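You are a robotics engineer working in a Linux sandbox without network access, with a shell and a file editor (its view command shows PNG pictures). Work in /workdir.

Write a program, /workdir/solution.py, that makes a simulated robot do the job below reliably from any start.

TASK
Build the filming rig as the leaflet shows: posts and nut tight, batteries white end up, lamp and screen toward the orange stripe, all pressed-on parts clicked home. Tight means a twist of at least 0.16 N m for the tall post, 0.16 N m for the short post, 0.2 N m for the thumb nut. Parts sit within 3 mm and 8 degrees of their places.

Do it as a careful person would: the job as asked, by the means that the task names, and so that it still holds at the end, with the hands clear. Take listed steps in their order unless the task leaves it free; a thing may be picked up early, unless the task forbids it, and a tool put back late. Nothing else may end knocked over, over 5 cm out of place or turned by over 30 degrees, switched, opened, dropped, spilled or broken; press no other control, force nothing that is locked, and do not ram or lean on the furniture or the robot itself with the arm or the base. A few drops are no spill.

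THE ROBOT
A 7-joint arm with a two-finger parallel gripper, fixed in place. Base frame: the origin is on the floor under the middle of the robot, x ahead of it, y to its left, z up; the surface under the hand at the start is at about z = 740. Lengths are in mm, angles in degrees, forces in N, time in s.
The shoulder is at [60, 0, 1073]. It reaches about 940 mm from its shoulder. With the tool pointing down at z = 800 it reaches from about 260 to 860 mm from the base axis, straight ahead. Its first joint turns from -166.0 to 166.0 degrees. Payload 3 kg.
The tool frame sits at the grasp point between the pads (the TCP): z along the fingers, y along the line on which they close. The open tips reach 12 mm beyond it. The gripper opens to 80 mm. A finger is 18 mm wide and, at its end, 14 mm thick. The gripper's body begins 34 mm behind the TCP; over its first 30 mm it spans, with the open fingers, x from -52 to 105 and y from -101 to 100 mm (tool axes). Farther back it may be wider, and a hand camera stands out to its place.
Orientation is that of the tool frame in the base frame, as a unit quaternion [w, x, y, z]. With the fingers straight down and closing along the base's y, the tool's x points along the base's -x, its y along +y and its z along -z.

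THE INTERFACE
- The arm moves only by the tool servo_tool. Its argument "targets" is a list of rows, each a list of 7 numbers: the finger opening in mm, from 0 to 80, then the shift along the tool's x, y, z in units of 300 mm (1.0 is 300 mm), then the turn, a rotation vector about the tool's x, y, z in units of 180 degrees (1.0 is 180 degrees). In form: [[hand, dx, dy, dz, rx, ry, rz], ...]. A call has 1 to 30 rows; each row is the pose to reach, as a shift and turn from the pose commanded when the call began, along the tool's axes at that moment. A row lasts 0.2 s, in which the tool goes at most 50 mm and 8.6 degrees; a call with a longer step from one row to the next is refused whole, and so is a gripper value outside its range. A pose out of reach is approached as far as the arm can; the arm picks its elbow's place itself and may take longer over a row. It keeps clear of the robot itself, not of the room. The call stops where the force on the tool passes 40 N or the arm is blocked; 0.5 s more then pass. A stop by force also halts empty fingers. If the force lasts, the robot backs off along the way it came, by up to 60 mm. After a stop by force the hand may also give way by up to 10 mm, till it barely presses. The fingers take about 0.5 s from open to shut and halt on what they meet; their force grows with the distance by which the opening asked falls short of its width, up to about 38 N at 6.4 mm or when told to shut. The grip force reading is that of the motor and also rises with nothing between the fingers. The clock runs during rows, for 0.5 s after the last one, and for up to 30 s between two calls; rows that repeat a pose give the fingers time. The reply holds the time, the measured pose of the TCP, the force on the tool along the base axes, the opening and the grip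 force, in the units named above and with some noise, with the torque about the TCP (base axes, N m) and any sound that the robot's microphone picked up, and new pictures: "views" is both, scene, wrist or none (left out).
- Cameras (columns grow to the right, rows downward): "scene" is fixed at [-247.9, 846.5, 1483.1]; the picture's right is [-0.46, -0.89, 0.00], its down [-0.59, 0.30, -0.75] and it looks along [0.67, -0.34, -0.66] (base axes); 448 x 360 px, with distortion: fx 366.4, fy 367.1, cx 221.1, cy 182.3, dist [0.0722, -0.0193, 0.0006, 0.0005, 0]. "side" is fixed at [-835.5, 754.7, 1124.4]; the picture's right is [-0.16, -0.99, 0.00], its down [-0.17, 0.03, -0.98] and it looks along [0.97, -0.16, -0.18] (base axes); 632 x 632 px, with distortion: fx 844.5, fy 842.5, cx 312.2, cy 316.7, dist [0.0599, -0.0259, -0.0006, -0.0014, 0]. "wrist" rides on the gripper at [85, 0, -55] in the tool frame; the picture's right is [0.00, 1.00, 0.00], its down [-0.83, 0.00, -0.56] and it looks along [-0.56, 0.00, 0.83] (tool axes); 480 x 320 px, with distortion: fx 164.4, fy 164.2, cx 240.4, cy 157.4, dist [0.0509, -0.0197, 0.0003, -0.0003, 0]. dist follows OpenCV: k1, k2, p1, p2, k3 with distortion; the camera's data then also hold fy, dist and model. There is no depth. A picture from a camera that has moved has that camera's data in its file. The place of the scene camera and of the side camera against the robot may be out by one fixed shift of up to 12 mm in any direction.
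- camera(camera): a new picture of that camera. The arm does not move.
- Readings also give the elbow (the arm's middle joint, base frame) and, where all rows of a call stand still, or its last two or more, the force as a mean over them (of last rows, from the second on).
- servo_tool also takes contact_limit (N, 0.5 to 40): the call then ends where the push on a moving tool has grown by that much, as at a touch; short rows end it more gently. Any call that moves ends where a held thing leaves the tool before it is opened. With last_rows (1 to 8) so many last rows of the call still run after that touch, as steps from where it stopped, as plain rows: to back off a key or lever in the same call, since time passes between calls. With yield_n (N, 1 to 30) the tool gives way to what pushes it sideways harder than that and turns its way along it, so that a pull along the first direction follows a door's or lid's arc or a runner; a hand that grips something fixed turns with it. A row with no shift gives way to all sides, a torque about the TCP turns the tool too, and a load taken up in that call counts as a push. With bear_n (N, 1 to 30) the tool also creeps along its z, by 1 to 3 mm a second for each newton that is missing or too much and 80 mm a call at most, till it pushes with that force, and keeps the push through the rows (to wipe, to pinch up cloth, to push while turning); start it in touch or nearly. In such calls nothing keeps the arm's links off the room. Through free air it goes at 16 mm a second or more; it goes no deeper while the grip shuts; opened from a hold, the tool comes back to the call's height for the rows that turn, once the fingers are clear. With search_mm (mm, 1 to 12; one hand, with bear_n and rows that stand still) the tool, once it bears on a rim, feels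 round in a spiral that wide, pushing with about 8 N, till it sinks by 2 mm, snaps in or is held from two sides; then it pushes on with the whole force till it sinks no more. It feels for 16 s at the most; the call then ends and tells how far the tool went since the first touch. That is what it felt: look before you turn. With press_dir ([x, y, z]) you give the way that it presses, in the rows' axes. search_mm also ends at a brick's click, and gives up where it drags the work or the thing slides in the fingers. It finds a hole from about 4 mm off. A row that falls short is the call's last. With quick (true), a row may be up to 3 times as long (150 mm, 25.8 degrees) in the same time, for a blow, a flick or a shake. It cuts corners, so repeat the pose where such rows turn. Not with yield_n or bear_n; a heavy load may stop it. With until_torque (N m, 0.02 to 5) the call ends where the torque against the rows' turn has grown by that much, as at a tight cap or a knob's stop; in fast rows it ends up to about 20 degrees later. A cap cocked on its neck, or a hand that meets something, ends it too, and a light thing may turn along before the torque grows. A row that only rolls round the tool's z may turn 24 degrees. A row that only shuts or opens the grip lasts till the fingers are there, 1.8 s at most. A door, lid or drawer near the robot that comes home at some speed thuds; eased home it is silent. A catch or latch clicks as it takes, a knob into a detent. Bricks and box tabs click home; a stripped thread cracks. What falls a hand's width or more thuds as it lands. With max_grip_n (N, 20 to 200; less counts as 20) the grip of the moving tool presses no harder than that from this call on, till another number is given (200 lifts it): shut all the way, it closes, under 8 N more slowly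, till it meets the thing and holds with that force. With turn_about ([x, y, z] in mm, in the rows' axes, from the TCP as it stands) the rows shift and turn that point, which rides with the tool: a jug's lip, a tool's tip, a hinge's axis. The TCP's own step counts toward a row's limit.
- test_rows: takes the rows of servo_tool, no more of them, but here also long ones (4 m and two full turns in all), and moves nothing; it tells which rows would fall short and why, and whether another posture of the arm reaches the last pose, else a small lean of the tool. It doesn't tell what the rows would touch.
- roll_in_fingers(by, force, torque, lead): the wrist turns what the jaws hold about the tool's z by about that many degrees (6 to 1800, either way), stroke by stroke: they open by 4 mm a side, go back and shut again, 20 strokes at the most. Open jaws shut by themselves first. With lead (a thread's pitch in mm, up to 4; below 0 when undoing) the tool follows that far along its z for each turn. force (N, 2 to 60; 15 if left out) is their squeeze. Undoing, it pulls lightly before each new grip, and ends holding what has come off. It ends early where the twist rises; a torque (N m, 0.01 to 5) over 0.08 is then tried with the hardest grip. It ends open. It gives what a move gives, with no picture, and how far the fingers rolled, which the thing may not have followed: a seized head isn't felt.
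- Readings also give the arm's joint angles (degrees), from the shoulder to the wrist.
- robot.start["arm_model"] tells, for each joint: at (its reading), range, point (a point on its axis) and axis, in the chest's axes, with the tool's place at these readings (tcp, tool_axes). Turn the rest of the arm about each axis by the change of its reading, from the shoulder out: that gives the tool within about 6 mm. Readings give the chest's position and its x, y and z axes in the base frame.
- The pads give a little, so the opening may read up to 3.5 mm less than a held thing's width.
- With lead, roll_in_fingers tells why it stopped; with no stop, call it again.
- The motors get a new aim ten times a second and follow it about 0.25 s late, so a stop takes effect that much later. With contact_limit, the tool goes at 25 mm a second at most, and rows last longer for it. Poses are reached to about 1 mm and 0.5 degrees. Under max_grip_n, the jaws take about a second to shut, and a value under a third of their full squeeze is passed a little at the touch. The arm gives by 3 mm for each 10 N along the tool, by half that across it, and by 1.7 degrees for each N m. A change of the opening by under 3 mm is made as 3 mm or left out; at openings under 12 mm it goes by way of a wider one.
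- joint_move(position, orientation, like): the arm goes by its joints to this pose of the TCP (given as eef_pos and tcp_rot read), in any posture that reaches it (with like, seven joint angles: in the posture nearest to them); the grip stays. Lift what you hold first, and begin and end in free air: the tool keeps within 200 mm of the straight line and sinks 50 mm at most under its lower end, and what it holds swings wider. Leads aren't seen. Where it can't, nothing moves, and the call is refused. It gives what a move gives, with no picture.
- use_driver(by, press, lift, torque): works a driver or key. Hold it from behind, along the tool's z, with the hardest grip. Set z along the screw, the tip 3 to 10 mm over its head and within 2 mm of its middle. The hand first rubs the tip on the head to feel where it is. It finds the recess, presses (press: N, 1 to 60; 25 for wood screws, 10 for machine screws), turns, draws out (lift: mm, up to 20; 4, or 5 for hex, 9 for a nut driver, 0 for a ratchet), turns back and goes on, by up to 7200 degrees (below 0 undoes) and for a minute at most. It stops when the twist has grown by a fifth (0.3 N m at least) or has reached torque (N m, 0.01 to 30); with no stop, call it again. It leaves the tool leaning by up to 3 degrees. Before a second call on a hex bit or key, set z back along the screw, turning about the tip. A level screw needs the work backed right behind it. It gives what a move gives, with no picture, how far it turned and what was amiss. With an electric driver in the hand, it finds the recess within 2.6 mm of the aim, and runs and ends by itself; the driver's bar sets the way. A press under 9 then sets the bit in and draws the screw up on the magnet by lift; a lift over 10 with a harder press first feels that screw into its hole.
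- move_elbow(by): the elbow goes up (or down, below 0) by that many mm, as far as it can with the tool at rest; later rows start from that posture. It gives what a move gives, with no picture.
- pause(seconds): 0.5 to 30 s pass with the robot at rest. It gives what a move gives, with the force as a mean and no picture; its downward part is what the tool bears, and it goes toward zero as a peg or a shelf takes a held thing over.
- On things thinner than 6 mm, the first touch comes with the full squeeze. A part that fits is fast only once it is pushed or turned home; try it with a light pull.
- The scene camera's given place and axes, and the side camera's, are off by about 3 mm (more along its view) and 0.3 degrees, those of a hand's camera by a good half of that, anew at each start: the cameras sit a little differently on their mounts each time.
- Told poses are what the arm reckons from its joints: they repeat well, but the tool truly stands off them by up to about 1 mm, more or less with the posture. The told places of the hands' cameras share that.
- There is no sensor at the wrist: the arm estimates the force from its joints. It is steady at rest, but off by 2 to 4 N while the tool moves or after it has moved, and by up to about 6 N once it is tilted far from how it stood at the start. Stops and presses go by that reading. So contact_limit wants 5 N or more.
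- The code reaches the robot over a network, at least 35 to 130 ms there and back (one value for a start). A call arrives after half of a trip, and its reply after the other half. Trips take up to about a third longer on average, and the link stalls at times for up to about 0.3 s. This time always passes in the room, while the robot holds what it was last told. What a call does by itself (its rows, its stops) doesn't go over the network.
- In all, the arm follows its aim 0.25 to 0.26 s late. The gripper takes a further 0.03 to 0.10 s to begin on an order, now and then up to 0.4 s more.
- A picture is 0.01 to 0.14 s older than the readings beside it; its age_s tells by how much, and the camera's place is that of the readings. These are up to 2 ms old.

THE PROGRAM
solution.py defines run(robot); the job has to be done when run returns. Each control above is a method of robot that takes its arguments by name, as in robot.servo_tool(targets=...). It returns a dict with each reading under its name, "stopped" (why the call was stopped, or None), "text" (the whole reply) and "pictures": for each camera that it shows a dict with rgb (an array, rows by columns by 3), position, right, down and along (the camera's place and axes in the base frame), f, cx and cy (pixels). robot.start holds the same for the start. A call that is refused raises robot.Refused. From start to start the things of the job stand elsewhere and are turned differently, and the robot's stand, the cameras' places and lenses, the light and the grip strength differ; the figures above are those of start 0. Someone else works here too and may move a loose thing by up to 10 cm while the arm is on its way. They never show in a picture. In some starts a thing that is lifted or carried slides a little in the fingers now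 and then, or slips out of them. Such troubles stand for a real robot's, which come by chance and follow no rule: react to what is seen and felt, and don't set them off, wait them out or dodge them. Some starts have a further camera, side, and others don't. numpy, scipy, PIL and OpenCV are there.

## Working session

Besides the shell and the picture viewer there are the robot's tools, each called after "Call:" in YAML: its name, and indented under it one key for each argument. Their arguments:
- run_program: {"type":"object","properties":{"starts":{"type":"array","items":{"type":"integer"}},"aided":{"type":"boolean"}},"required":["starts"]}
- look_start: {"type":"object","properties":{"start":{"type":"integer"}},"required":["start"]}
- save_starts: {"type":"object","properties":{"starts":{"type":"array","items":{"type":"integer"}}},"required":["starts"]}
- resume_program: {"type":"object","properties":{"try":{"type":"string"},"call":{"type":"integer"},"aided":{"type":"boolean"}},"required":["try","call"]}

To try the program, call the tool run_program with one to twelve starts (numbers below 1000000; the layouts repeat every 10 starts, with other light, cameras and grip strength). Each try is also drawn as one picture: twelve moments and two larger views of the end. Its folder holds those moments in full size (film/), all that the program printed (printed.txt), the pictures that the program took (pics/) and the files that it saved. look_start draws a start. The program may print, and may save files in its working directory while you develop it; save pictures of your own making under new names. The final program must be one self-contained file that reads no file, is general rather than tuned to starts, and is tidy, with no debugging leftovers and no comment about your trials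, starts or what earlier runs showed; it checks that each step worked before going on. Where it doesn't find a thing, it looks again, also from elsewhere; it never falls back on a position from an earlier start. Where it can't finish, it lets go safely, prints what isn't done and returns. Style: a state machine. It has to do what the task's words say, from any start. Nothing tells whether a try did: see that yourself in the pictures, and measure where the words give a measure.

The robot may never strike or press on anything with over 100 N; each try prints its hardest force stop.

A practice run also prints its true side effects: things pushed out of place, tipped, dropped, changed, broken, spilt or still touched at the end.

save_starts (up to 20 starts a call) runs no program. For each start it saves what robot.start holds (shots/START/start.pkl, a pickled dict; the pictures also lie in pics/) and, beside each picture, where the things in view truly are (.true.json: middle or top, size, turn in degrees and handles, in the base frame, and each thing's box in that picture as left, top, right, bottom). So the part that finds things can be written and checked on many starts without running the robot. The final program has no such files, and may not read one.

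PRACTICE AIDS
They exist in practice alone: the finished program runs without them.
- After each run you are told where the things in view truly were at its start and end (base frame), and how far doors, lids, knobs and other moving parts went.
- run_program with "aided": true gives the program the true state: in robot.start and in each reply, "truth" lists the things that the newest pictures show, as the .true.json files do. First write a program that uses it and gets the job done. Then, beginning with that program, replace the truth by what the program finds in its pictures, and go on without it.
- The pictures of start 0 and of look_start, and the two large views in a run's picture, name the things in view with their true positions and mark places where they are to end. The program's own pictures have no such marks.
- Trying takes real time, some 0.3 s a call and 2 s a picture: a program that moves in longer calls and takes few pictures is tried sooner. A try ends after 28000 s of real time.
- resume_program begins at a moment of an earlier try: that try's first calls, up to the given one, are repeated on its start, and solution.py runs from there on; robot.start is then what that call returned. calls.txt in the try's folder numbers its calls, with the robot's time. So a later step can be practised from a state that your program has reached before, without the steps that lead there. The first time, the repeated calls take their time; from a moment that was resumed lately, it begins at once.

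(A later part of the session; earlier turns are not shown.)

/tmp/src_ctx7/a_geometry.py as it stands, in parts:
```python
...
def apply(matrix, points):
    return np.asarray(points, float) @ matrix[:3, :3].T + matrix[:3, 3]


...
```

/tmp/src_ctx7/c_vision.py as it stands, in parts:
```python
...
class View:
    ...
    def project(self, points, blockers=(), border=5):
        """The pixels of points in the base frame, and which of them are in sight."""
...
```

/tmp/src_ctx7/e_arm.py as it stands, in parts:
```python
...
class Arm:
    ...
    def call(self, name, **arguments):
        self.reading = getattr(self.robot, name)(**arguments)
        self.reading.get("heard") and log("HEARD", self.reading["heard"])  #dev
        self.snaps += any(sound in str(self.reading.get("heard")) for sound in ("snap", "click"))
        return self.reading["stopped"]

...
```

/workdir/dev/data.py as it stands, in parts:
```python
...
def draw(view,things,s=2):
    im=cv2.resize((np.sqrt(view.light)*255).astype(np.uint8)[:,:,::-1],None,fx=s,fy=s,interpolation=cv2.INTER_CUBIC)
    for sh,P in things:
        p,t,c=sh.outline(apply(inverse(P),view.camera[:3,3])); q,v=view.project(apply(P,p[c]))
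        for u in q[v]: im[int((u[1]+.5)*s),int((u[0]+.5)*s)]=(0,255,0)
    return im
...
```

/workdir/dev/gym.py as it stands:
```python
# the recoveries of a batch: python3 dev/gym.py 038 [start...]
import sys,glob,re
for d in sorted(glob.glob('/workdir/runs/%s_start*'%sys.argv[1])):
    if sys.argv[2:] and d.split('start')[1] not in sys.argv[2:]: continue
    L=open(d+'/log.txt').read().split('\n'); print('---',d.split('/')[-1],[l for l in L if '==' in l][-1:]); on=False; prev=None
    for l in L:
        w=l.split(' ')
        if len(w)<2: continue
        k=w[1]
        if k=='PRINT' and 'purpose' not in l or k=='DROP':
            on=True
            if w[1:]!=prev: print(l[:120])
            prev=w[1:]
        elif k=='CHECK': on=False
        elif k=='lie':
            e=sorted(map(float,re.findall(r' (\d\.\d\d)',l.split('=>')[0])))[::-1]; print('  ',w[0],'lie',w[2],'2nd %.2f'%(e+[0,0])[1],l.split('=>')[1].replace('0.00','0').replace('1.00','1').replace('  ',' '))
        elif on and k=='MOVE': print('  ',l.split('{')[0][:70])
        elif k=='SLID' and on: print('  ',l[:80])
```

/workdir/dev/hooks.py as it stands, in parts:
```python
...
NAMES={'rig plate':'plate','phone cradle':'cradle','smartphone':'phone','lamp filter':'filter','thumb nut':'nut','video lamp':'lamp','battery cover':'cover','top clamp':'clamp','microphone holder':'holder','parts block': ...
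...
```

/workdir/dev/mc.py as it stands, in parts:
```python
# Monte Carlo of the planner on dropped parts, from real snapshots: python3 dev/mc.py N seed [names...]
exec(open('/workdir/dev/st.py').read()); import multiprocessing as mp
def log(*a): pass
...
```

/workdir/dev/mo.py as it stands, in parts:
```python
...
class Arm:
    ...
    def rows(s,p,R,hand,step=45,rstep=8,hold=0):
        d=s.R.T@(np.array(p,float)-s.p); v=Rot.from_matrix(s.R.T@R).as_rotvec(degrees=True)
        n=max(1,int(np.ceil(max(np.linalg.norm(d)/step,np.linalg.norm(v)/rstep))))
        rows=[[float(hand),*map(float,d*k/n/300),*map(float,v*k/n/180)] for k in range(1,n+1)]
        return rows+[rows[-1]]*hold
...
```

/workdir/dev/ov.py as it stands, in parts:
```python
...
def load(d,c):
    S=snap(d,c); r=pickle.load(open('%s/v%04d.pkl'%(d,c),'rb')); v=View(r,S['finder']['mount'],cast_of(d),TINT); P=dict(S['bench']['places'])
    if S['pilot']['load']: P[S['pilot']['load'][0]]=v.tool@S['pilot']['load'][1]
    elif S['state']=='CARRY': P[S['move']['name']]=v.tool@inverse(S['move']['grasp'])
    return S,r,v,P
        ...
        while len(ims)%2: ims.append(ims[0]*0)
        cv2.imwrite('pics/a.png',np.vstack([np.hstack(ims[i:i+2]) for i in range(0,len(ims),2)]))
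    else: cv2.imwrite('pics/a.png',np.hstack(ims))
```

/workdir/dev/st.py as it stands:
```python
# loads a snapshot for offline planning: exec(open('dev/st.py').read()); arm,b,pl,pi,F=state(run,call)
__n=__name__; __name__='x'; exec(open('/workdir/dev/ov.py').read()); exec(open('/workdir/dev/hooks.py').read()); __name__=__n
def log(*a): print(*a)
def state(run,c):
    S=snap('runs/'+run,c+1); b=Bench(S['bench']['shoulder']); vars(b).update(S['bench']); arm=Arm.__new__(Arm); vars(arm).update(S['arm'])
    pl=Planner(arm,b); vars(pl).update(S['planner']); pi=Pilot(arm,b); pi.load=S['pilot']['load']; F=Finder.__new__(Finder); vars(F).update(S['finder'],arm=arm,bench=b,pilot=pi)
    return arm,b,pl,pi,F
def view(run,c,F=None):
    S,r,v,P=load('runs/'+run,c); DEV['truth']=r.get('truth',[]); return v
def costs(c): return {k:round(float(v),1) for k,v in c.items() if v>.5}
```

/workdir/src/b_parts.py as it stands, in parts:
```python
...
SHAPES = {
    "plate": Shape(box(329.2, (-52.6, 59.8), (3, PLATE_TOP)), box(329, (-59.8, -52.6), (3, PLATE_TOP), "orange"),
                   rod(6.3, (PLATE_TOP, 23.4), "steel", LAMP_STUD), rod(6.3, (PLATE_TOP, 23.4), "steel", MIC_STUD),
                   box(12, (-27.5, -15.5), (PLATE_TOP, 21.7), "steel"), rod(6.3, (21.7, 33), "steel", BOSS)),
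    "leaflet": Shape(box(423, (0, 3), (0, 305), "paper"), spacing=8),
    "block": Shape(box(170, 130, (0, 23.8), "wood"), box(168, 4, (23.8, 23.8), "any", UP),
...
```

Call:
run_program:
  starts: [90,91,92,93,94,95,97,98]
  aided: true

```text
start 90: the program ran to its end; ended at 1203 s after 551 calls; force stops 2, the hardest at 40 N; side effects: none; picture: runs/043_start90/film.png
truly, at the start (base frame, mm): rig plate middle [494.0, 590.0, 757.0], turned -41.0 degrees; phone cradle middle [188.0, 840.0, 788.0], turned -18.0 degrees; smartphone middle [778.0, 441.0, 781.0], turned -46.0 degrees; microphone middle [746.0, 340.0, 795.0], turned -46.0 degrees; lamp filter middle [744.0, 407.0, 790.0], turned -46.0 degrees; battery middle [670.0, 419.0, 770.0], turned -46.0 degrees; battery middle [704.0, 383.0, 770.0], turned -46.0 degrees; tall post middle [308.0, 758.0, 776.0], turned 128.0 degrees; short post middle [467.0, 385.0, 764.0], turned 115.0 degrees; thumb nut middle [343.0, 506.0, 749.0], turned 169.0 degrees; video lamp middle [348.0, 834.0, 777.0], turned -63.0 degrees; battery cover middle [249.0, 557.0, 749.0], turned -57.0 degrees; top clamp middle [423.0, 461.0, 751.0], turned -35.0 degrees; microphone holder middle [566.0, 308.0, 762.0], turned -35.0 degrees; windscreen middle [698.0, 268.0, 762.0], turned -76.0 degrees
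truly, at the end (base frame, mm): rig plate middle [494.0, 590.0, 757.0], turned -41.0 degrees; phone cradle middle [188.0, 840.0, 788.0], turned -18.0 degrees; smartphone middle [778.0, 441.0, 781.0], turned -46.0 degrees; microphone middle [746.0, 340.0, 795.0], turned -46.0 degrees; lamp filter middle [744.0, 407.0, 790.0], turned -46.0 degrees; battery middle [670.0, 419.0, 770.0], turned -46.0 degrees; battery middle [704.0, 383.0, 770.0], turned -46.0 degrees; tall post middle [289.0, 749.0, 753.0], turned -107.0 degrees; short post middle [467.0, 385.0, 764.0], turned 115.0 degrees; thumb nut middle [343.0, 506.0, 749.0], turned 169.0 degrees; video lamp middle [348.0, 834.0, 777.0], turned -63.0 degrees; battery cover middle [249.0, 557.0, 749.0], turned -57.0 degrees; top clamp middle [423.0, 461.0, 751.0], turned -35.0 degrees; microphone holder middle [566.0, 308.0, 762.0], turned -35.0 degrees; windscreen middle [698.0, 268.0, 762.0], turned -76.0 degrees; leaflet middle [645.0, 774.0, 873.0], turned -45.0 degrees
tall post, carry: dropped on purpose
tall post, plan: no way to go on was found
tall post, plan: no way to go on was found
tall post, plan: no way to go on was found
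tall post, plan: no way to go on was found
tall post, plan: no way to go on was found
tall post, plan: no way to go on was found
Not done: tall post, short post, cradle, nut, lamp, holder, left battery, right battery, filter, cover, phone, microphone, windscreen, clamp

start 91: the program ran to its end; ended at 1785 s after 734 calls; force stops 0; side effects: none; picture: runs/043_start91/film.png
truly, at the start (base frame, mm): rig plate middle [515.0, 620.0, 757.0], turned -61.0 degrees; phone cradle middle [151.0, 801.0, 788.0], turned -86.0 degrees; smartphone middle [813.0, 439.0, 781.0], turned -51.0 degrees; microphone middle [772.0, 342.0, 795.0], turned -51.0 degrees; lamp filter middle [775.0, 409.0, 790.0], turned -51.0 degrees; battery middle [703.0, 427.0, 770.0], turned -51.0 degrees; battery middle [734.0, 388.0, 770.0], turned -51.0 degrees; tall post middle [252.0, 750.0, 776.0], turned 121.0 degrees; short post middle [422.0, 368.0, 764.0], turned 156.0 degrees; thumb nut middle [331.0, 487.0, 749.0], turned 156.0 degrees; video lamp middle [378.0, 834.0, 777.0], turned -52.0 degrees; battery cover middle [201.0, 653.0, 749.0], turned -44.0 degrees; top clamp middle [431.0, 498.0, 751.0], turned -63.0 degrees; microphone holder middle [605.0, 401.0, 762.0], turned -29.0 degrees; windscreen middle [710.0, 293.0, 762.0], turned -10.0 degrees
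truly, at the end (base frame, mm): rig plate middle [504.0, 584.0, 757.0], turned -50.0 degrees; phone cradle middle [502.0, 582.0, 799.0], turned -50.0 degrees; smartphone middle [730.0, 395.0, 781.0], turned -48.0 degrees; microphone middle [694.0, 296.0, 795.0], turned -48.0 degrees; lamp filter middle [694.0, 363.0, 790.0], turned -48.0 degrees; battery middle [418.0, 708.0, 873.0], turned 42.0 degrees; battery middle [653.0, 340.0, 770.0], turned -51.0 degrees; tall post middle [425.0, 694.0, 788.0], turned -5.0 degrees; short post middle [598.0, 486.0, 775.0], turned -148.0 degrees; thumb nut middle [487.0, 570.0, 772.0], turned -65.0 degrees; video lamp middle [422.0, 692.0, 849.0], turned -50.0 degrees; battery cover middle [201.0, 653.0, 749.0], turned -44.0 degrees; top clamp middle [431.0, 498.0, 751.0], turned -63.0 degrees; microphone holder middle [598.0, 486.0, 809.0], turned -20.0 degrees; windscreen middle [738.0, 173.0, 762.0], turned -19.0 degrees; leaflet middle [645.0, 794.0, 873.0], turned -45.0 degrees
tall post, carry: dropped on purpose
short post, carry: dropped on purpose
cradle, carry: dropped on purpose
nut, carry: dropped on purpose
lamp, carry: dropped on purpose
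holder, carry: dropped on purpose
left battery, carry: dropped on purpose
halted

start 92: the program ran to its end; ended at 1930 s after 783 calls; force stops 0; side effects: none; picture: runs/043_start92/film.png
truly, at the start (base frame, mm): rig plate middle [473.0, 589.0, 757.0], turned -43.0 degrees; phone cradle middle [172.0, 745.0, 788.0], turned -71.0 degrees; smartphone middle [743.0, 474.0, 781.0], turned -42.0 degrees; microphone middle [717.0, 372.0, 795.0], turned -42.0 degrees; lamp filter middle [710.0, 438.0, 790.0], turned -42.0 degrees; battery middle [636.0, 446.0, 770.0], turned -42.0 degrees; battery middle [673.0, 412.0, 770.0], turned -42.0 degrees; tall post middle [452.0, 772.0, 776.0], turned 120.0 degrees; short post middle [563.0, 322.0, 764.0], turned 105.0 degrees; thumb nut middle [323.0, 544.0, 749.0], turned 131.0 degrees; video lamp middle [353.0, 820.0, 777.0], turned -59.0 degrees; battery cover middle [278.0, 792.0, 749.0], turned -25.0 degrees; top clamp middle [412.0, 458.0, 751.0], turned -47.0 degrees; microphone holder middle [632.0, 339.0, 762.0], turned -32.0 degrees; windscreen middle [668.0, 204.0, 762.0], turned -49.0 degrees
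truly, at the end (base frame, mm): rig plate middle [473.0, 587.0, 757.0], turned -43.0 degrees; phone cradle middle [472.0, 585.0, 799.0], turned -43.0 degrees; smartphone middle [706.0, 450.0, 781.0], turned -42.0 degrees; microphone middle [681.0, 347.0, 795.0], turned -41.0 degrees; lamp filter middle [674.0, 414.0, 790.0], turned -42.0 degrees; battery middle [371.0, 700.0, 873.0], turned 47.0 degrees; battery middle [635.0, 387.0, 770.0], turned -42.0 degrees; tall post middle [380.0, 686.0, 788.0], turned -163.0 degrees; short post middle [579.0, 503.0, 775.0], turned 141.0 degrees; thumb nut middle [458.0, 571.0, 772.0], turned -60.0 degrees; video lamp middle [378.0, 683.0, 849.0], turned -43.0 degrees; battery cover middle [130.0, 737.0, 749.0], turned -16.0 degrees; top clamp middle [412.0, 458.0, 751.0], turned -47.0 degrees; microphone holder middle [579.0, 503.0, 809.0], turned 33.0 degrees; windscreen middle [668.0, 204.0, 762.0], turned -49.0 degrees; leaflet middle [687.0, 735.0, 873.0], turned -42.0 degrees
tall post, carry: dropped on purpose
tall post, carry: the arm was stopped on its way: stopped in row 6: the held thing left the tool; the commanded pose is now the measured one
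short post, carry: dropped on purpose
cradle, carry: dropped on purpose
nut, carry: dropped on purpose
lamp, carry: dropped on purpose
holder, carry: dropped on purpose
left battery, carry: dropped on purpose
halted

start 93: the program ran to its end; ended at 1468 s after 658 calls; force stops 0; side effects: none; picture: runs/043_start93/film.png
truly, at the start (base frame, mm): rig plate middle [511.0, 604.0, 757.0], turned -39.0 degrees; phone cradle middle [233.0, 826.0, 788.0], turned -95.0 degrees; smartphone middle [817.0, 451.0, 781.0], turned -53.0 degrees; microphone middle [773.0, 355.0, 795.0], turned -53.0 degrees; lamp filter middle [779.0, 422.0, 790.0], turned -53.0 degrees; battery middle [706.0, 443.0, 770.0], turned -53.0 degrees; battery middle [737.0, 403.0, 770.0], turned -53.0 degrees; tall post middle [291.0, 740.0, 776.0], turned 133.0 degrees; short post middle [510.0, 305.0, 764.0], turned 115.0 degrees; thumb nut middle [322.0, 546.0, 749.0], turned 145.0 degrees; video lamp middle [381.0, 827.0, 777.0], turned -19.0 degrees; battery cover middle [327.0, 615.0, 749.0], turned -52.0 degrees; top clamp middle [387.0, 520.0, 751.0], turned -34.0 degrees; microphone holder middle [540.0, 404.0, 762.0], turned -70.0 degrees; windscreen middle [613.0, 359.0, 762.0], turned -83.0 degrees
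truly, at the end (base frame, mm): rig plate middle [511.0, 604.0, 757.0], turned -39.0 degrees; phone cradle middle [233.0, 826.0, 788.0], turned -95.0 degrees; smartphone middle [817.0, 451.0, 781.0], turned -53.0 degrees; microphone middle [773.0, 355.0, 795.0], turned -53.0 degrees; lamp filter middle [779.0, 422.0, 790.0], turned -53.0 degrees; battery middle [706.0, 443.0, 770.0], turned -53.0 degrees; battery middle [737.0, 403.0, 770.0], turned -53.0 degrees; tall post middle [362.0, 704.0, 761.0], turned 95.0 degrees; short post middle [510.0, 305.0, 764.0], turned 115.0 degrees; thumb nut middle [322.0, 546.0, 749.0], turned 145.0 degrees; video lamp middle [381.0, 827.0, 777.0], turned -19.0 degrees; battery cover middle [327.0, 615.0, 749.0], turned -52.0 degrees; top clamp middle [387.0, 520.0, 751.0], turned -34.0 degrees; microphone holder middle [540.0, 404.0, 762.0], turned -70.0 degrees; windscreen middle [613.0, 359.0, 762.0], turned -83.0 degrees
tall post, carry: dropped on purpose
tall post, plan: not found: tall post
tall post, plan: no way to go on was found
tall post, plan: not found: tall post
tall post, plan: no way to go on was found
tall post, plan: no way to go on was found
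tall post, plan: no way to go on was found
Not done: tall post, short post, cradle, nut, lamp, holder, left battery, right battery, filter, cover, phone, microphone, windscreen, clamp

start 94: the program ran to its end; ended at 1618 s after 634 calls; force stops 0; side effects: none; picture: runs/043_start94/film.png
truly, at the start (base frame, mm): rig plate middle [530.0, 577.0, 757.0], turned -40.0 degrees; phone cradle middle [183.0, 769.0, 788.0], turned -78.0 degrees; smartphone middle [788.0, 418.0, 781.0], turned -56.0 degrees; microphone middle [739.0, 324.0, 795.0], turned -56.0 degrees; lamp filter middle [748.0, 391.0, 790.0], turned -56.0 degrees; battery middle [677.0, 415.0, 770.0], turned -56.0 degrees; battery middle [705.0, 374.0, 770.0], turned -56.0 degrees; tall post middle [426.0, 786.0, 776.0], turned 131.0 degrees; short post middle [477.0, 420.0, 764.0], turned 170.0 degrees; thumb nut middle [332.0, 511.0, 749.0], turned 136.0 degrees; video lamp middle [353.0, 835.0, 777.0], turned -21.0 degrees; battery cover middle [353.0, 725.0, 749.0], turned -39.0 degrees; top clamp middle [431.0, 455.0, 751.0], turned -77.0 degrees; microphone holder middle [482.0, 351.0, 762.0], turned -61.0 degrees; windscreen middle [572.0, 229.0, 762.0], turned -36.0 degrees
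truly, at the end (base frame, mm): rig plate middle [530.0, 577.0, 757.0], turned -40.0 degrees; phone cradle middle [529.0, 575.0, 799.0], turned -39.0 degrees; smartphone middle [729.0, 392.0, 781.0], turned -52.0 degrees; microphone middle [688.0, 294.0, 795.0], turned -51.0 degrees; lamp filter middle [688.0, 359.0, 790.0], turned -52.0 degrees; battery middle [423.0, 684.0, 873.0], turned 46.0 degrees; battery middle [649.0, 341.0, 770.0], turned -56.0 degrees; tall post middle [432.0, 671.0, 788.0], turned 134.0 degrees; short post middle [640.0, 499.0, 775.0], turned 176.0 degrees; thumb nut middle [516.0, 560.0, 772.0], turned -102.0 degrees; video lamp middle [430.0, 668.0, 849.0], turned -39.0 degrees; battery cover middle [156.0, 733.0, 749.0], turned -41.0 degrees; top clamp middle [431.0, 455.0, 751.0], turned -77.0 degrees; microphone holder middle [641.0, 499.0, 809.0], turned -74.0 degrees; windscreen middle [572.0, 229.0, 762.0], turned -36.0 degrees; leaflet middle [672.0, 776.0, 873.0], turned -48.0 degrees
tall post, carry: dropped on purpose
short post, carry: dropped on purpose
cradle, carry: dropped on purpose
nut, carry: dropped on purpose
lamp, carry: dropped on purpose
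holder, carry: dropped on purpose
left battery, carry: dropped on purpose
halted

start 95: the program ran to its end; ended at 1869 s after 741 calls; force stops 0; side effects: none; picture: runs/043_start95/film.png
truly, at the start (base frame, mm): rig plate middle [508.0, 594.0, 757.0], turned -52.0 degrees; phone cradle middle [193.0, 822.0, 788.0], turned -55.0 degrees; smartphone middle [810.0, 438.0, 781.0], turned -38.0 degrees; microphone middle [792.0, 334.0, 795.0], turned -38.0 degrees; lamp filter middle [780.0, 400.0, 790.0], turned -38.0 degrees; battery middle [705.0, 401.0, 770.0], turned -38.0 degrees; battery middle [745.0, 371.0, 770.0], turned -38.0 degrees; tall post middle [315.0, 687.0, 776.0], turned 123.0 degrees; short post middle [552.0, 375.0, 764.0], turned 145.0 degrees; thumb nut middle [325.0, 550.0, 749.0], turned 155.0 degrees; video lamp middle [355.0, 826.0, 777.0], turned -34.0 degrees; battery cover middle [211.0, 642.0, 749.0], turned -45.0 degrees; top clamp middle [431.0, 485.0, 751.0], turned -46.0 degrees; microphone holder middle [453.0, 328.0, 762.0], turned -34.0 degrees; windscreen middle [641.0, 189.0, 762.0], turned -48.0 degrees
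truly, at the end (base frame, mm): rig plate middle [518.0, 569.0, 757.0], turned -51.0 degrees; phone cradle middle [516.0, 568.0, 799.0], turned -51.0 degrees; smartphone middle [743.0, 387.0, 781.0], turned -37.0 degrees; microphone middle [728.0, 283.0, 795.0], turned -36.0 degrees; lamp filter middle [712.0, 345.0, 790.0], turned -37.0 degrees; battery middle [432.0, 695.0, 873.0], turned 122.0 degrees; battery middle [678.0, 318.0, 770.0], turned -38.0 degrees; tall post middle [440.0, 680.0, 788.0], turned 134.0 degrees; short post middle [612.0, 471.0, 775.0], turned 112.0 degrees; thumb nut middle [501.0, 555.0, 772.0], turned -92.0 degrees; video lamp middle [437.0, 677.0, 849.0], turned -50.0 degrees; battery cover middle [211.0, 642.0, 749.0], turned -45.0 degrees; top clamp middle [431.0, 485.0, 751.0], turned -46.0 degrees; microphone holder middle [612.0, 471.0, 809.0], turned -35.0 degrees; windscreen middle [641.0, 189.0, 762.0], turned -48.0 degrees; leaflet middle [643.0, 815.0, 873.0], turned -45.0 degrees
tall post, carry: dropped on purpose
short post, carry: dropped on purpose
cradle, carry: dropped on purpose
nut, carry: dropped on purpose
lamp, carry: dropped on purpose
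holder, carry: dropped on purpose
left battery, carry: dropped on purpose
left battery, carry: the arm was stopped on its way: stopped in row 12: the held thing left the tool; the commanded pose is now the measured one
halted

start 97: the program ran to its end; ended at 3073 s after 1111 calls; force stops 1, the hardest at 40 N; side effects: none; picture: runs/043_start97/film.png
truly, at the start (base frame, mm): rig plate middle [660.0, 150.0, 757.0], turned -90.0 degrees; phone cradle middle [604.0, 525.0, 788.0], turned -86.0 degrees; smartphone middle [804.0, -194.0, 781.0], turned -59.0 degrees; microphone middle [751.0, -285.0, 795.0], turned -59.0 degrees; lamp filter middle [763.0, -219.0, 790.0], turned -59.0 degrees; battery middle [694.0, -191.0, 770.0], turned -59.0 degrees; battery middle [720.0, -233.0, 770.0], turned -59.0 degrees; tall post middle [602.0, 363.0, 776.0], turned 99.0 degrees; short post middle [386.0, 18.0, 764.0], turned 84.0 degrees; thumb nut middle [475.0, 265.0, 749.0], turned 78.0 degrees; video lamp middle [675.0, 383.0, 777.0], turned -106.0 degrees; battery cover middle [497.0, 347.0, 749.0], turned -123.0 degrees; top clamp middle [542.0, 236.0, 751.0], turned -107.0 degrees; microphone holder middle [536.0, -109.0, 762.0], turned -85.0 degrees; windscreen middle [410.0, -151.0, 762.0], turned -70.0 degrees; parts block middle [763.0, -219.0, 752.0], turned -59.0 degrees
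truly, at the end (base frame, mm): rig plate middle [661.0, 150.0, 757.0], turned -89.0 degrees; phone cradle middle [659.0, 149.0, 799.0], turned -92.0 degrees; smartphone middle [804.0, -194.0, 781.0], turned -59.0 degrees; microphone middle [751.0, -285.0, 795.0], turned -59.0 degrees; lamp filter middle [763.0, -219.0, 790.0], turned -59.0 degrees; battery middle [694.0, -191.0, 770.0], turned -59.0 degrees; battery middle [720.0, -233.0, 770.0], turned -59.0 degrees; tall post middle [669.0, 285.0, 788.0], turned 166.0 degrees; short post middle [673.0, 15.0, 775.0], turned 177.0 degrees; thumb nut middle [314.0, 454.0, 749.0], turned -166.0 degrees; video lamp middle [678.0, 384.0, 777.0], turned -107.0 degrees; battery cover middle [497.0, 347.0, 749.0], turned -123.0 degrees; top clamp middle [542.0, 236.0, 751.0], turned -107.0 degrees; microphone holder middle [536.0, -109.0, 762.0], turned -85.0 degrees; windscreen middle [410.0, -151.0, 762.0], turned -70.0 degrees
tall post, carry: dropped on purpose
short post, carry: dropped on purpose
cradle, carry: dropped on purpose
nut, carry: dropped on purpose
nut, screw: the nut does not get tight
nut, insert: the nut did not go in
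nut, insert: the nut did not go in
nut, insert: the nut did not go in
nut, insert: the nut did not go in
nut, insert: the nut did not go in
Not done: nut, lamp, holder, left battery, right battery, filter, cover, phone, microphone, windscreen, clamp

start 98: the program ran to its end; ended at 811 s after 429 calls; force stops 0; side effects: none; picture: runs/043_start98/film.png
truly, at the start (base frame, mm): rig plate middle [507.0, 581.0, 757.0], turned -39.0 degrees; phone cradle middle [277.0, 845.0, 788.0], turned -39.0 degrees; smartphone middle [792.0, 447.0, 781.0], turned -43.0 degrees; microphone middle [765.0, 345.0, 795.0], turned -43.0 degrees; lamp filter middle [759.0, 412.0, 790.0], turned -43.0 degrees; battery middle [685.0, 420.0, 770.0], turned -43.0 degrees; battery middle [721.0, 386.0, 770.0], turned -43.0 degrees; tall post middle [340.0, 701.0, 776.0], turned 127.0 degrees; short post middle [472.0, 318.0, 764.0], turned 106.0 degrees; thumb nut middle [311.0, 541.0, 749.0], turned 99.0 degrees; video lamp middle [368.0, 794.0, 777.0], turned -49.0 degrees; battery cover middle [269.0, 594.0, 749.0], turned -56.0 degrees; top clamp middle [471.0, 445.0, 751.0], turned -64.0 degrees; microphone holder middle [592.0, 298.0, 762.0], turned -31.0 degrees; windscreen middle [652.0, 335.0, 762.0], turned -62.0 degrees
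truly, at the end (base frame, mm): rig plate middle [507.0, 581.0, 757.0], turned -39.0 degrees; phone cradle middle [277.0, 845.0, 788.0], turned -39.0 degrees; smartphone middle [792.0, 447.0, 781.0], turned -43.0 degrees; microphone middle [765.0, 345.0, 795.0], turned -43.0 degrees; lamp filter middle [759.0, 412.0, 790.0], turned -43.0 degrees; battery middle [685.0, 420.0, 770.0], turned -43.0 degrees; battery middle [721.0, 386.0, 770.0], turned -43.0 degrees; tall post middle [390.0, 729.0, 760.0], turned -102.0 degrees; short post middle [472.0, 318.0, 764.0], turned 106.0 degrees; thumb nut middle [311.0, 541.0, 749.0], turned 99.0 degrees; video lamp middle [368.0, 794.0, 777.0], turned -49.0 degrees; battery cover middle [269.0, 594.0, 749.0], turned -56.0 degrees; top clamp middle [471.0, 445.0, 751.0], turned -64.0 degrees; microphone holder middle [592.0, 298.0, 762.0], turned -31.0 degrees; windscreen middle [652.0, 335.0, 762.0], turned -62.0 degrees; leaflet middle [686.0, 770.0, 873.0], turned -46.0 degrees
tall post, carry: dropped on purpose
tall post, plan: no way to go on was found
tall post, plan: no way to go on was found
tall post, grip: the fingers did not get the tall post
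tall post, grip: the arm was stopped on its way: out of reach
tall post, grip: the fingers met something on their way to the tall post
tall post, approach: the arm was stopped on its way: out of reach
Not done: tall post, short post, cradle, nut, lamp, holder, left battery, right battery, filter, cover, phone, microphone, windscreen, clamp
```

```bash
cd /workdir; python3 dev/gym.py 043 90 93 98 | cut -c1-150 | awk '{k=$2 $3 $4; if(k==p && n++>1) next; if(k!=p) n=0; p=k; print}' | head -90
```

```text
--- 043_start90 ['#547 == FINISH tall post real 796s sim 1187']
#91 DROP tall post row 1 foot 44 w 0.0
   #103 lie tall 2nd 0.24  0.28 up(-0 1 0) at(377 752 754) ERR(-0.0 0.6 -1.5 t86/90)
   #111 lie tall 2nd 0.25  0.25 up(-0 1 0) at(375 752 754) ERR(-2.1 1.2 -1.5 t86/90)
   #111 MOVE NUDGE tall post (0, 0, 0) lean 89 
   #130 lie tall 2nd 0.06  0.09 up(0 1 0) at(338 739 754) ERR(-28.7 -13.0 0.5 t90/90)
   #138 lie tall 2nd 0.26  0.27 up(-0 1 -0) at(367 752 754) ERR(0.5 -0.5 0.5 t90/90)
   #146 lie tall 2nd 0.23  0.24 up(-0 1 0) at(364 752 754) ERR(-2.6 -0.0 0.5 t90/90)
   #146 MOVE NUDGE tall post (0, 0, 0) lean 90 
   #167 lie tall 2nd 0.10  0.11 up(0 1 0) at(324 739 754) ERR(-25.1 -13.3 0.5 t91/90)
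   #175 lie tall 2nd 0.18  0.27 up(0 1 -0) at(350 751 754) ERR(0.7 -0.6 0.5 t91/90)
   #183 lie tall 2nd 0.22  0.22 up(-0 1 0) at(346 752 754) ERR(-3.0 0.1 0.5 t91/90)
   #183 MOVE NUDGE tall post (0, 0, 0) lean 90 
   #201 lie tall 2nd 0.11  0.12 up(-0 1 -0) at(302 745 754) ERR(-29.0 -13.0 0.5 t90/90)
   #209 lie tall 2nd 0.19  0.28 up(0 1 -0) at(331 757 754) ERR(0.2 -0.7 0.5 t90/90)
   #217 lie tall 2nd 0.20  0.25 up(0 1 -0) at(331 757 754) ERR(-0.5 -0.7 0.5 t90/90)
   #217 MOVE NUDGE tall post (0, 0, 0) lean 89 
   #232 lie tall 2nd 0.05  0.14 up(0 1 0) at(291 743 754) ERR(-30.6 -15.5 0.5 t90/90)
   #240 lie tall 2nd 0.19  0.28 up(-0 1 0.05) at(320 757 755) ERR(-2.3 -0.7 2.4 t90/87)
   #248 lie tall 2nd 0.24  0.26 up(-0 1 -0) at(320 758 754) ERR(-2.5 0.1 0.5 t90/90)
   #248 MOVE NUDGE tall post (0, 0, 0) lean 91 
   #263 lie tall 2nd 0.06  0.15 up(0 1 -0) at(282 740 754) ERR(-29.0 -16.4 0.5 t91/90)
   #271 lie tall 2nd 0.23  0.28 up(-0 1 -0) at(310 756 754) ERR(-0.6 -0.0 0.5 t91/90)
   #279 lie tall 2nd 0.25  0.29 up(-0 1 -0) at(311 756 754) ERR(-0.4 -0.0 0.5 t91/90)
   #279 MOVE NUDGE tall post (0, 0, 0) lean 90 
   #295 lie tall 2nd 0.04  0.13 up(-0 1 -0) at(278 737 754) ERR(-29.1 -18.9 0.5 t91/90)
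   #303 lie tall 2nd 0.24  0.28 up(-0 1 -0) at(307 756 754) ERR(-0.1 -0.2 0.5 t91/90)
   #311 lie tall 2nd 0.22  0.26 up(-0 1 -0) at(307 755 754) ERR(-0.5 -0.8 0.5 t91/90)
   #311 MOVE NUDGE tall post (0, 0, 0) lean 90 
   #328 lie tall 2nd 0.05  0.11 up(0 1 0) at(274 735 754) ERR(-31.9 -21.1 0.5 t91/90)
   #336 lie tall 2nd 0.25  0.25 up(-0 1 -0) at(303 757 754) ERR(-2.6 0.6 0.5 t91/90)
   #344 lie tall 2nd 0.24  0.27 up(-0 1 -0) at(305 755 754) ERR(-0.7 -0.6 0.5 t91/90)
   #344 MOVE NUDGE tall post (0, 0, 0) lean 90 
   #362 lie tall 2nd 0.06  0.12 up(0 1 0) at(270 737 754) ERR(-25.0 -16.6 0.5 t90/90)
   #370 lie tall 2nd 0.27  0.31 up(-0 1 -0) at(296 754 754) ERR(0.5 -0.4 0.5 t90/90)
   #378 lie tall 2nd 0.26  0.26 up(-0 1 -0) at(295 753 754) ERR(0.1 -0.7 0.5 t90/90)
   #378 MOVE NUDGE tall post (0, 0, 0) lean 90 
   #394 lie tall 2nd 0.08  0.13 up(-0 1 -0) at(268 725 754) ERR(-22.7 -24.4 0.5 t90/90)
   #402 lie tall 2nd 0.32  0.34 up(-0 1 -0) at(291 749 754) ERR(0.4 -0.3 0.5 t90/90)
   #410 lie tall 2nd 0.30  0.30 up(-0 1 -0) at(290 748 754) ERR(-0.6 -0.7 0.5 t90/90)
   #410 MOVE NUDGE tall post (0, 0, 0) lean 90 
   #426 lie tall 2nd 0.07  0.14 up(0 1 0) at(258 729 754) ERR(-31.9 -20.3 0.5 t90/90)
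   #434 lie tall 2nd 0.17  0.34 up(0 1 -0.03) at(290 748 754) ERR(0.4 -0.9 0.9 t90/92)
   #442 lie tall 2nd 0.27  0.28 up(-0 1 -0) at(290 748 754) ERR(-0.2 -0.7 0.5 t90/90)
   #442 MOVE NUDGE tall post (0, 0, 0) lean 90 
   #461 lie tall 2nd 0.07  0.10 up(0 1 -0) at(251 729 754) ERR(-37.9 -20.0 0.5 t90/90)
   #469 lie tall 2nd 0.30  0.41 up(-0 1 -0) at(289 749 754) ERR(0.3 -0.4 0.5 t90/90)
   #477 lie tall 2nd 0.26  0.27 up(-0 1 -0) at(289 748 754) ERR(-0.3 -0.6 0.5 t90/90)
#477 PRINT tall post, plan: no way to go on was found
   #491 lie tall 2nd 0.26  0.28 up(-0 1 -0) at(289 748 754) ERR(-0.2 -0.5 0.5 t90/90)
   #505 lie tall 2nd 0.27  0.29 up(-0 1 -0) at(289 748 754) ERR(-0.2 -0.8 0.5 t90/90)
   #519 lie tall 2nd 0.27  0.30 up(-0 1 -0) at(289 749 754) ERR(-0.2 -0.5 0.5 t90/90)
#547 PRINT Not done: tall post, short post, cradle, nut, lamp, holder, left battery, right battery, filter, cover, phone
--- 043_start93 ['#657 == FINISH tall post real 957s sim 1458']
#55 DROP tall post row 1 foot 43 w 0.0
   #67 lie tall 2nd 0.22  0.23 up(-0 1 -0) at(365 701 764) ERR(3.4 -2.8 3.2 t76/90)
   #75 lie tall 2nd 0.15  0.18 up(-0 1 0) at(375 697 764) ERR(13.0 -7.3 3.2 t76/90)
   #83 lie tall 2nd 0.03  0.05 up(-0 1 -0) at(226 806 765) ERR(-135.9 101.8 4.2 t76/90)
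#227 PRINT tall post, plan: not found: tall post
   #240 lie tall 2nd 0.24  0.26 up(-0 1 -0) at(364 702 764) ERR(2.3 -1.9 3.2 t76/90)
   #248 lie tall 2nd 0.17  0.23 up(-0 0.99 0.10) at(362 709 756) ERR(-0.4 4.6 -4.9 t76/84)
#248 PRINT tall post, plan: no way to go on was found
   #260 lie tall 2nd 0.13  0.16 up(0 1 -0) at(372 699 764) ERR(9.8 -5.4 3.2 t76/90)
   #268 lie tall 2nd 0.17  0.26 up(0 1 0.06) at(351 711 760) ERR(-10.8 7.2 -1.3 t76/87)
   #276 lie tall 2nd 0.18  0.21 up(-0 1 0.06) at(361 709 756) ERR(-0.9 5.0 -4.7 t76/87)
#429 PRINT tall post, plan: not found: tall post
   #439 lie tall 2nd 0.15  0.25 up(-0 0.98 -0.22) at(350 713 758) ERR(-11.9 9.3 -3.3 t76/102)
   #447 lie tall 2nd 0.15  0.17 up(0 1 0) at(370 700 764) ERR(7.6 -4.5 3.2 t76/90)
   #455 lie tall 2nd 0.18  0.24 up(0 1 0.07) at(361 709 757) ERR(-1.0 4.7 -4.2 t76/86)
#455 PRINT tall post, plan: no way to go on was found
   #468 lie tall 2nd 0.17  0.25 up(-0 1 0.06) at(361 709 756) ERR(-1.1 5.0 -4.6 t76/86)
   #481 lie tall 2nd 0.13  0.17 up(0 1 -0) at(369 700 764) ERR(7.5 -3.7 3.2 t76/90)
   #489 lie tall 2nd 0.17  0.25 up(0 1 -0.06) at(350 712 760) ERR(-11.9 7.9 -0.9 t76/94)
#657 PRINT Not done: tall post, short post, cradle, nut, lamp, holder, left battery, right battery, filter, cover, phone
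--- 043_start98 ['#425 == FINISH tall post real 678s sim 801']
#58 DROP tall post row 0 foot 43 w 0.0
   #70 lie tall 2nd 0.32  0.38 up(0 1 0.07) at(388 732 756) ERR(-2.4 2.7 -3.6 t78/86)
   #78 lie tall 2nd 0.18  0.24 up(0 1 0) at(389 731 753) ERR(-1.2 1.6 -6.6 t78/90)
#78 PRINT tall post, plan: no way to go on was found
   #91 lie tall 2nd 0.17  0.20 up(-0 1 -0) at(385 733 753) ERR(-5.2 4.2 -6.6 t78/90)
   #97 lie tall 2nd 0.19  0.30 up(-0 1 -0) at(386 731 753) ERR(-3.5 2.1 -6.6 t78/90)
   #105 lie tall 2nd 0.19  0.20 up(-0 1 0) at(387 734 753) ERR(-3.4 4.8 -6.6 t78/90)
   #265 MOVE TURN tall post (0, 0, 15) lean 150 
#273 PRINT tall post, grip: the fingers did not get the tall post
   #287 lie tall 2nd 0.15  0.16 up(0 1 0) at(565 505 765) ERR(174.5 -224.2 4.6 t78/90)
   #295 lie tall 2nd 0.17  0.21 up(0 -0 -1) at(573 468 788) ERR(183.1 -260.7 27.9 t78/180)
   #303 lie tall 2nd 0.13  0.16 up(0 -0 -1) at(571 467 788) ERR(180.9 -262.4 27.9 t78/180)
   #335 MOVE TURN tall post (0, 0, 15) lean 158 
#338 PRINT tall post, grip: the arm was stopped on its way: out of reach
   #352 lie tall 2nd 0.17  0.18 up(-0 1 -0) at(470 581 765) ERR(80.0 -147.7 4.6 t78/90)
```

```bash
cd /workdir; export OMP_NUM_THREADS=1 OPENBLAS_NUM_THREADS=1; cat > dev/crop.py <<'E'
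# raw crops round the truth of a part: python3 dev/crop.py name run:call[,call] ...
exec(open('/workdir/dev/st.py').read())
n=sys.argv[1]; rows=[]
for a in sys.argv[2:]:
    run,cs=a.split(':'); ims=[]
    for c in map(int,cs.split(',')):
        S,r,v,P=load('runs/'+run,c); t=[t for t in r['truth'] if NAMES.get(t['name'],t['name'])==n.replace('left ','').replace('right ','')]
        m=np.array(t[0]['centre']) if t else apply(P[n],SHAPES[n].middle); s=2.5; w=int(os.environ.get('W',75))
        u=v.project(m[None])[0][0]; x,y=int(np.clip(u[0]-w,0,480-2*w)*s),int(np.clip(u[1]-w,0,320-2*w)*s)
        ims.append(draw(v,[],s)[y:y+int(2*w*s),x:x+int(2*w*s)])
    rows.append(np.hstack(ims))
cv2.imwrite('pics/a.png',np.vstack(rows))
E
for r in 90:103 93:67 98:78; do ls runs/043_start${r%:*}/v*.pkl | sed 's/.*v0*//; s/.pkl//' | awk -v c=${r#*:} '$1<=c' | tail -4 | tr '\n' ','; echo; done; python3 dev/crop.py "tall post" 043_start90:97,99,101,103 043_start93:61,63,65,67 043_start98:72,74,76,78
```

```text
96,98,100,103,
60,62,64,67,
72,74,76,78,Traceback (most recent call last):
  File "/workdir/dev/crop.py", line 7, in <module>
    S,r,v,P=load('runs/'+run,c); t=[t for t in r['truth'] if NAMES.get(t['name'],t['name'])==n.replace('left ','').replace('right ','')]
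            ~~~~^^^^^^^^^^^^^^^
  File "<string>", line 6, in load
FileNotFoundError: [Errno 2] No such file or directory: 'runs/043_start90/v0097.pkl'
```

View /workdir/pics/a.png

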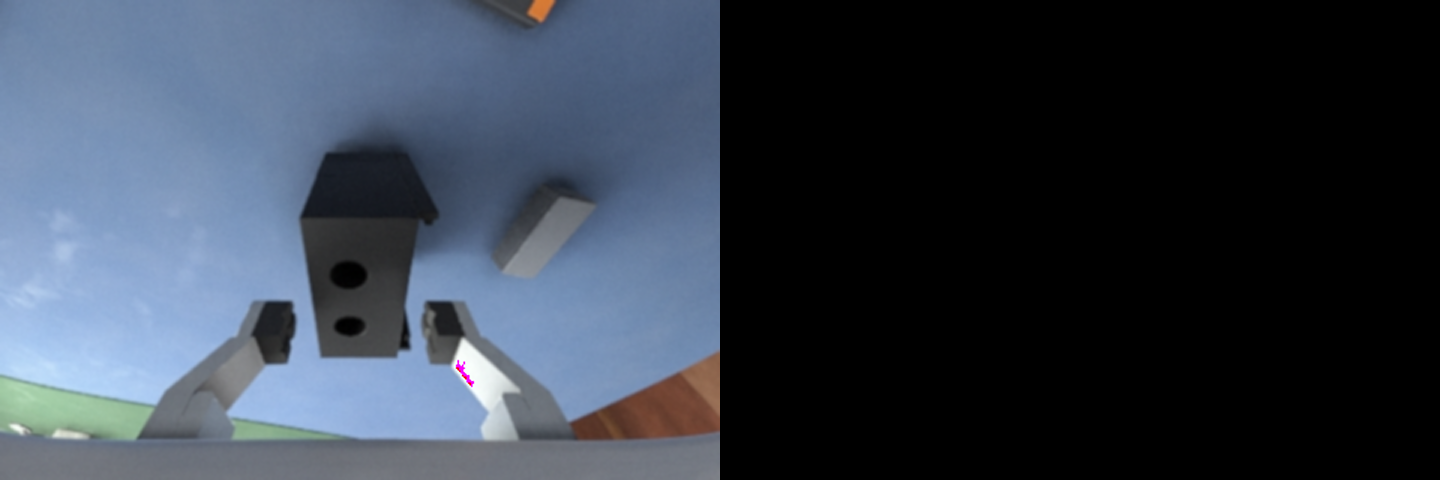

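```bash
cd /workdir; export OMP_NUM_THREADS=1 OPENBLAS_NUM_THREADS=1; python3 - <<'E'
s=open('dev/crop.py').read()
s=s.replace("for c in map(int,cs.split(',')):","for c in [k for k in (int(f[-8:-4]) for f in sorted(glob.glob('runs/'+run+'/v*.pkl'))) if k<=int(cs)][-4:]:")
open('dev/crop.py','w').write(s)
E
python3 dev/crop.py "tall post" 043_start90:103 043_start93:67 043_start98:78 && echo ok
```

```text
ok
```

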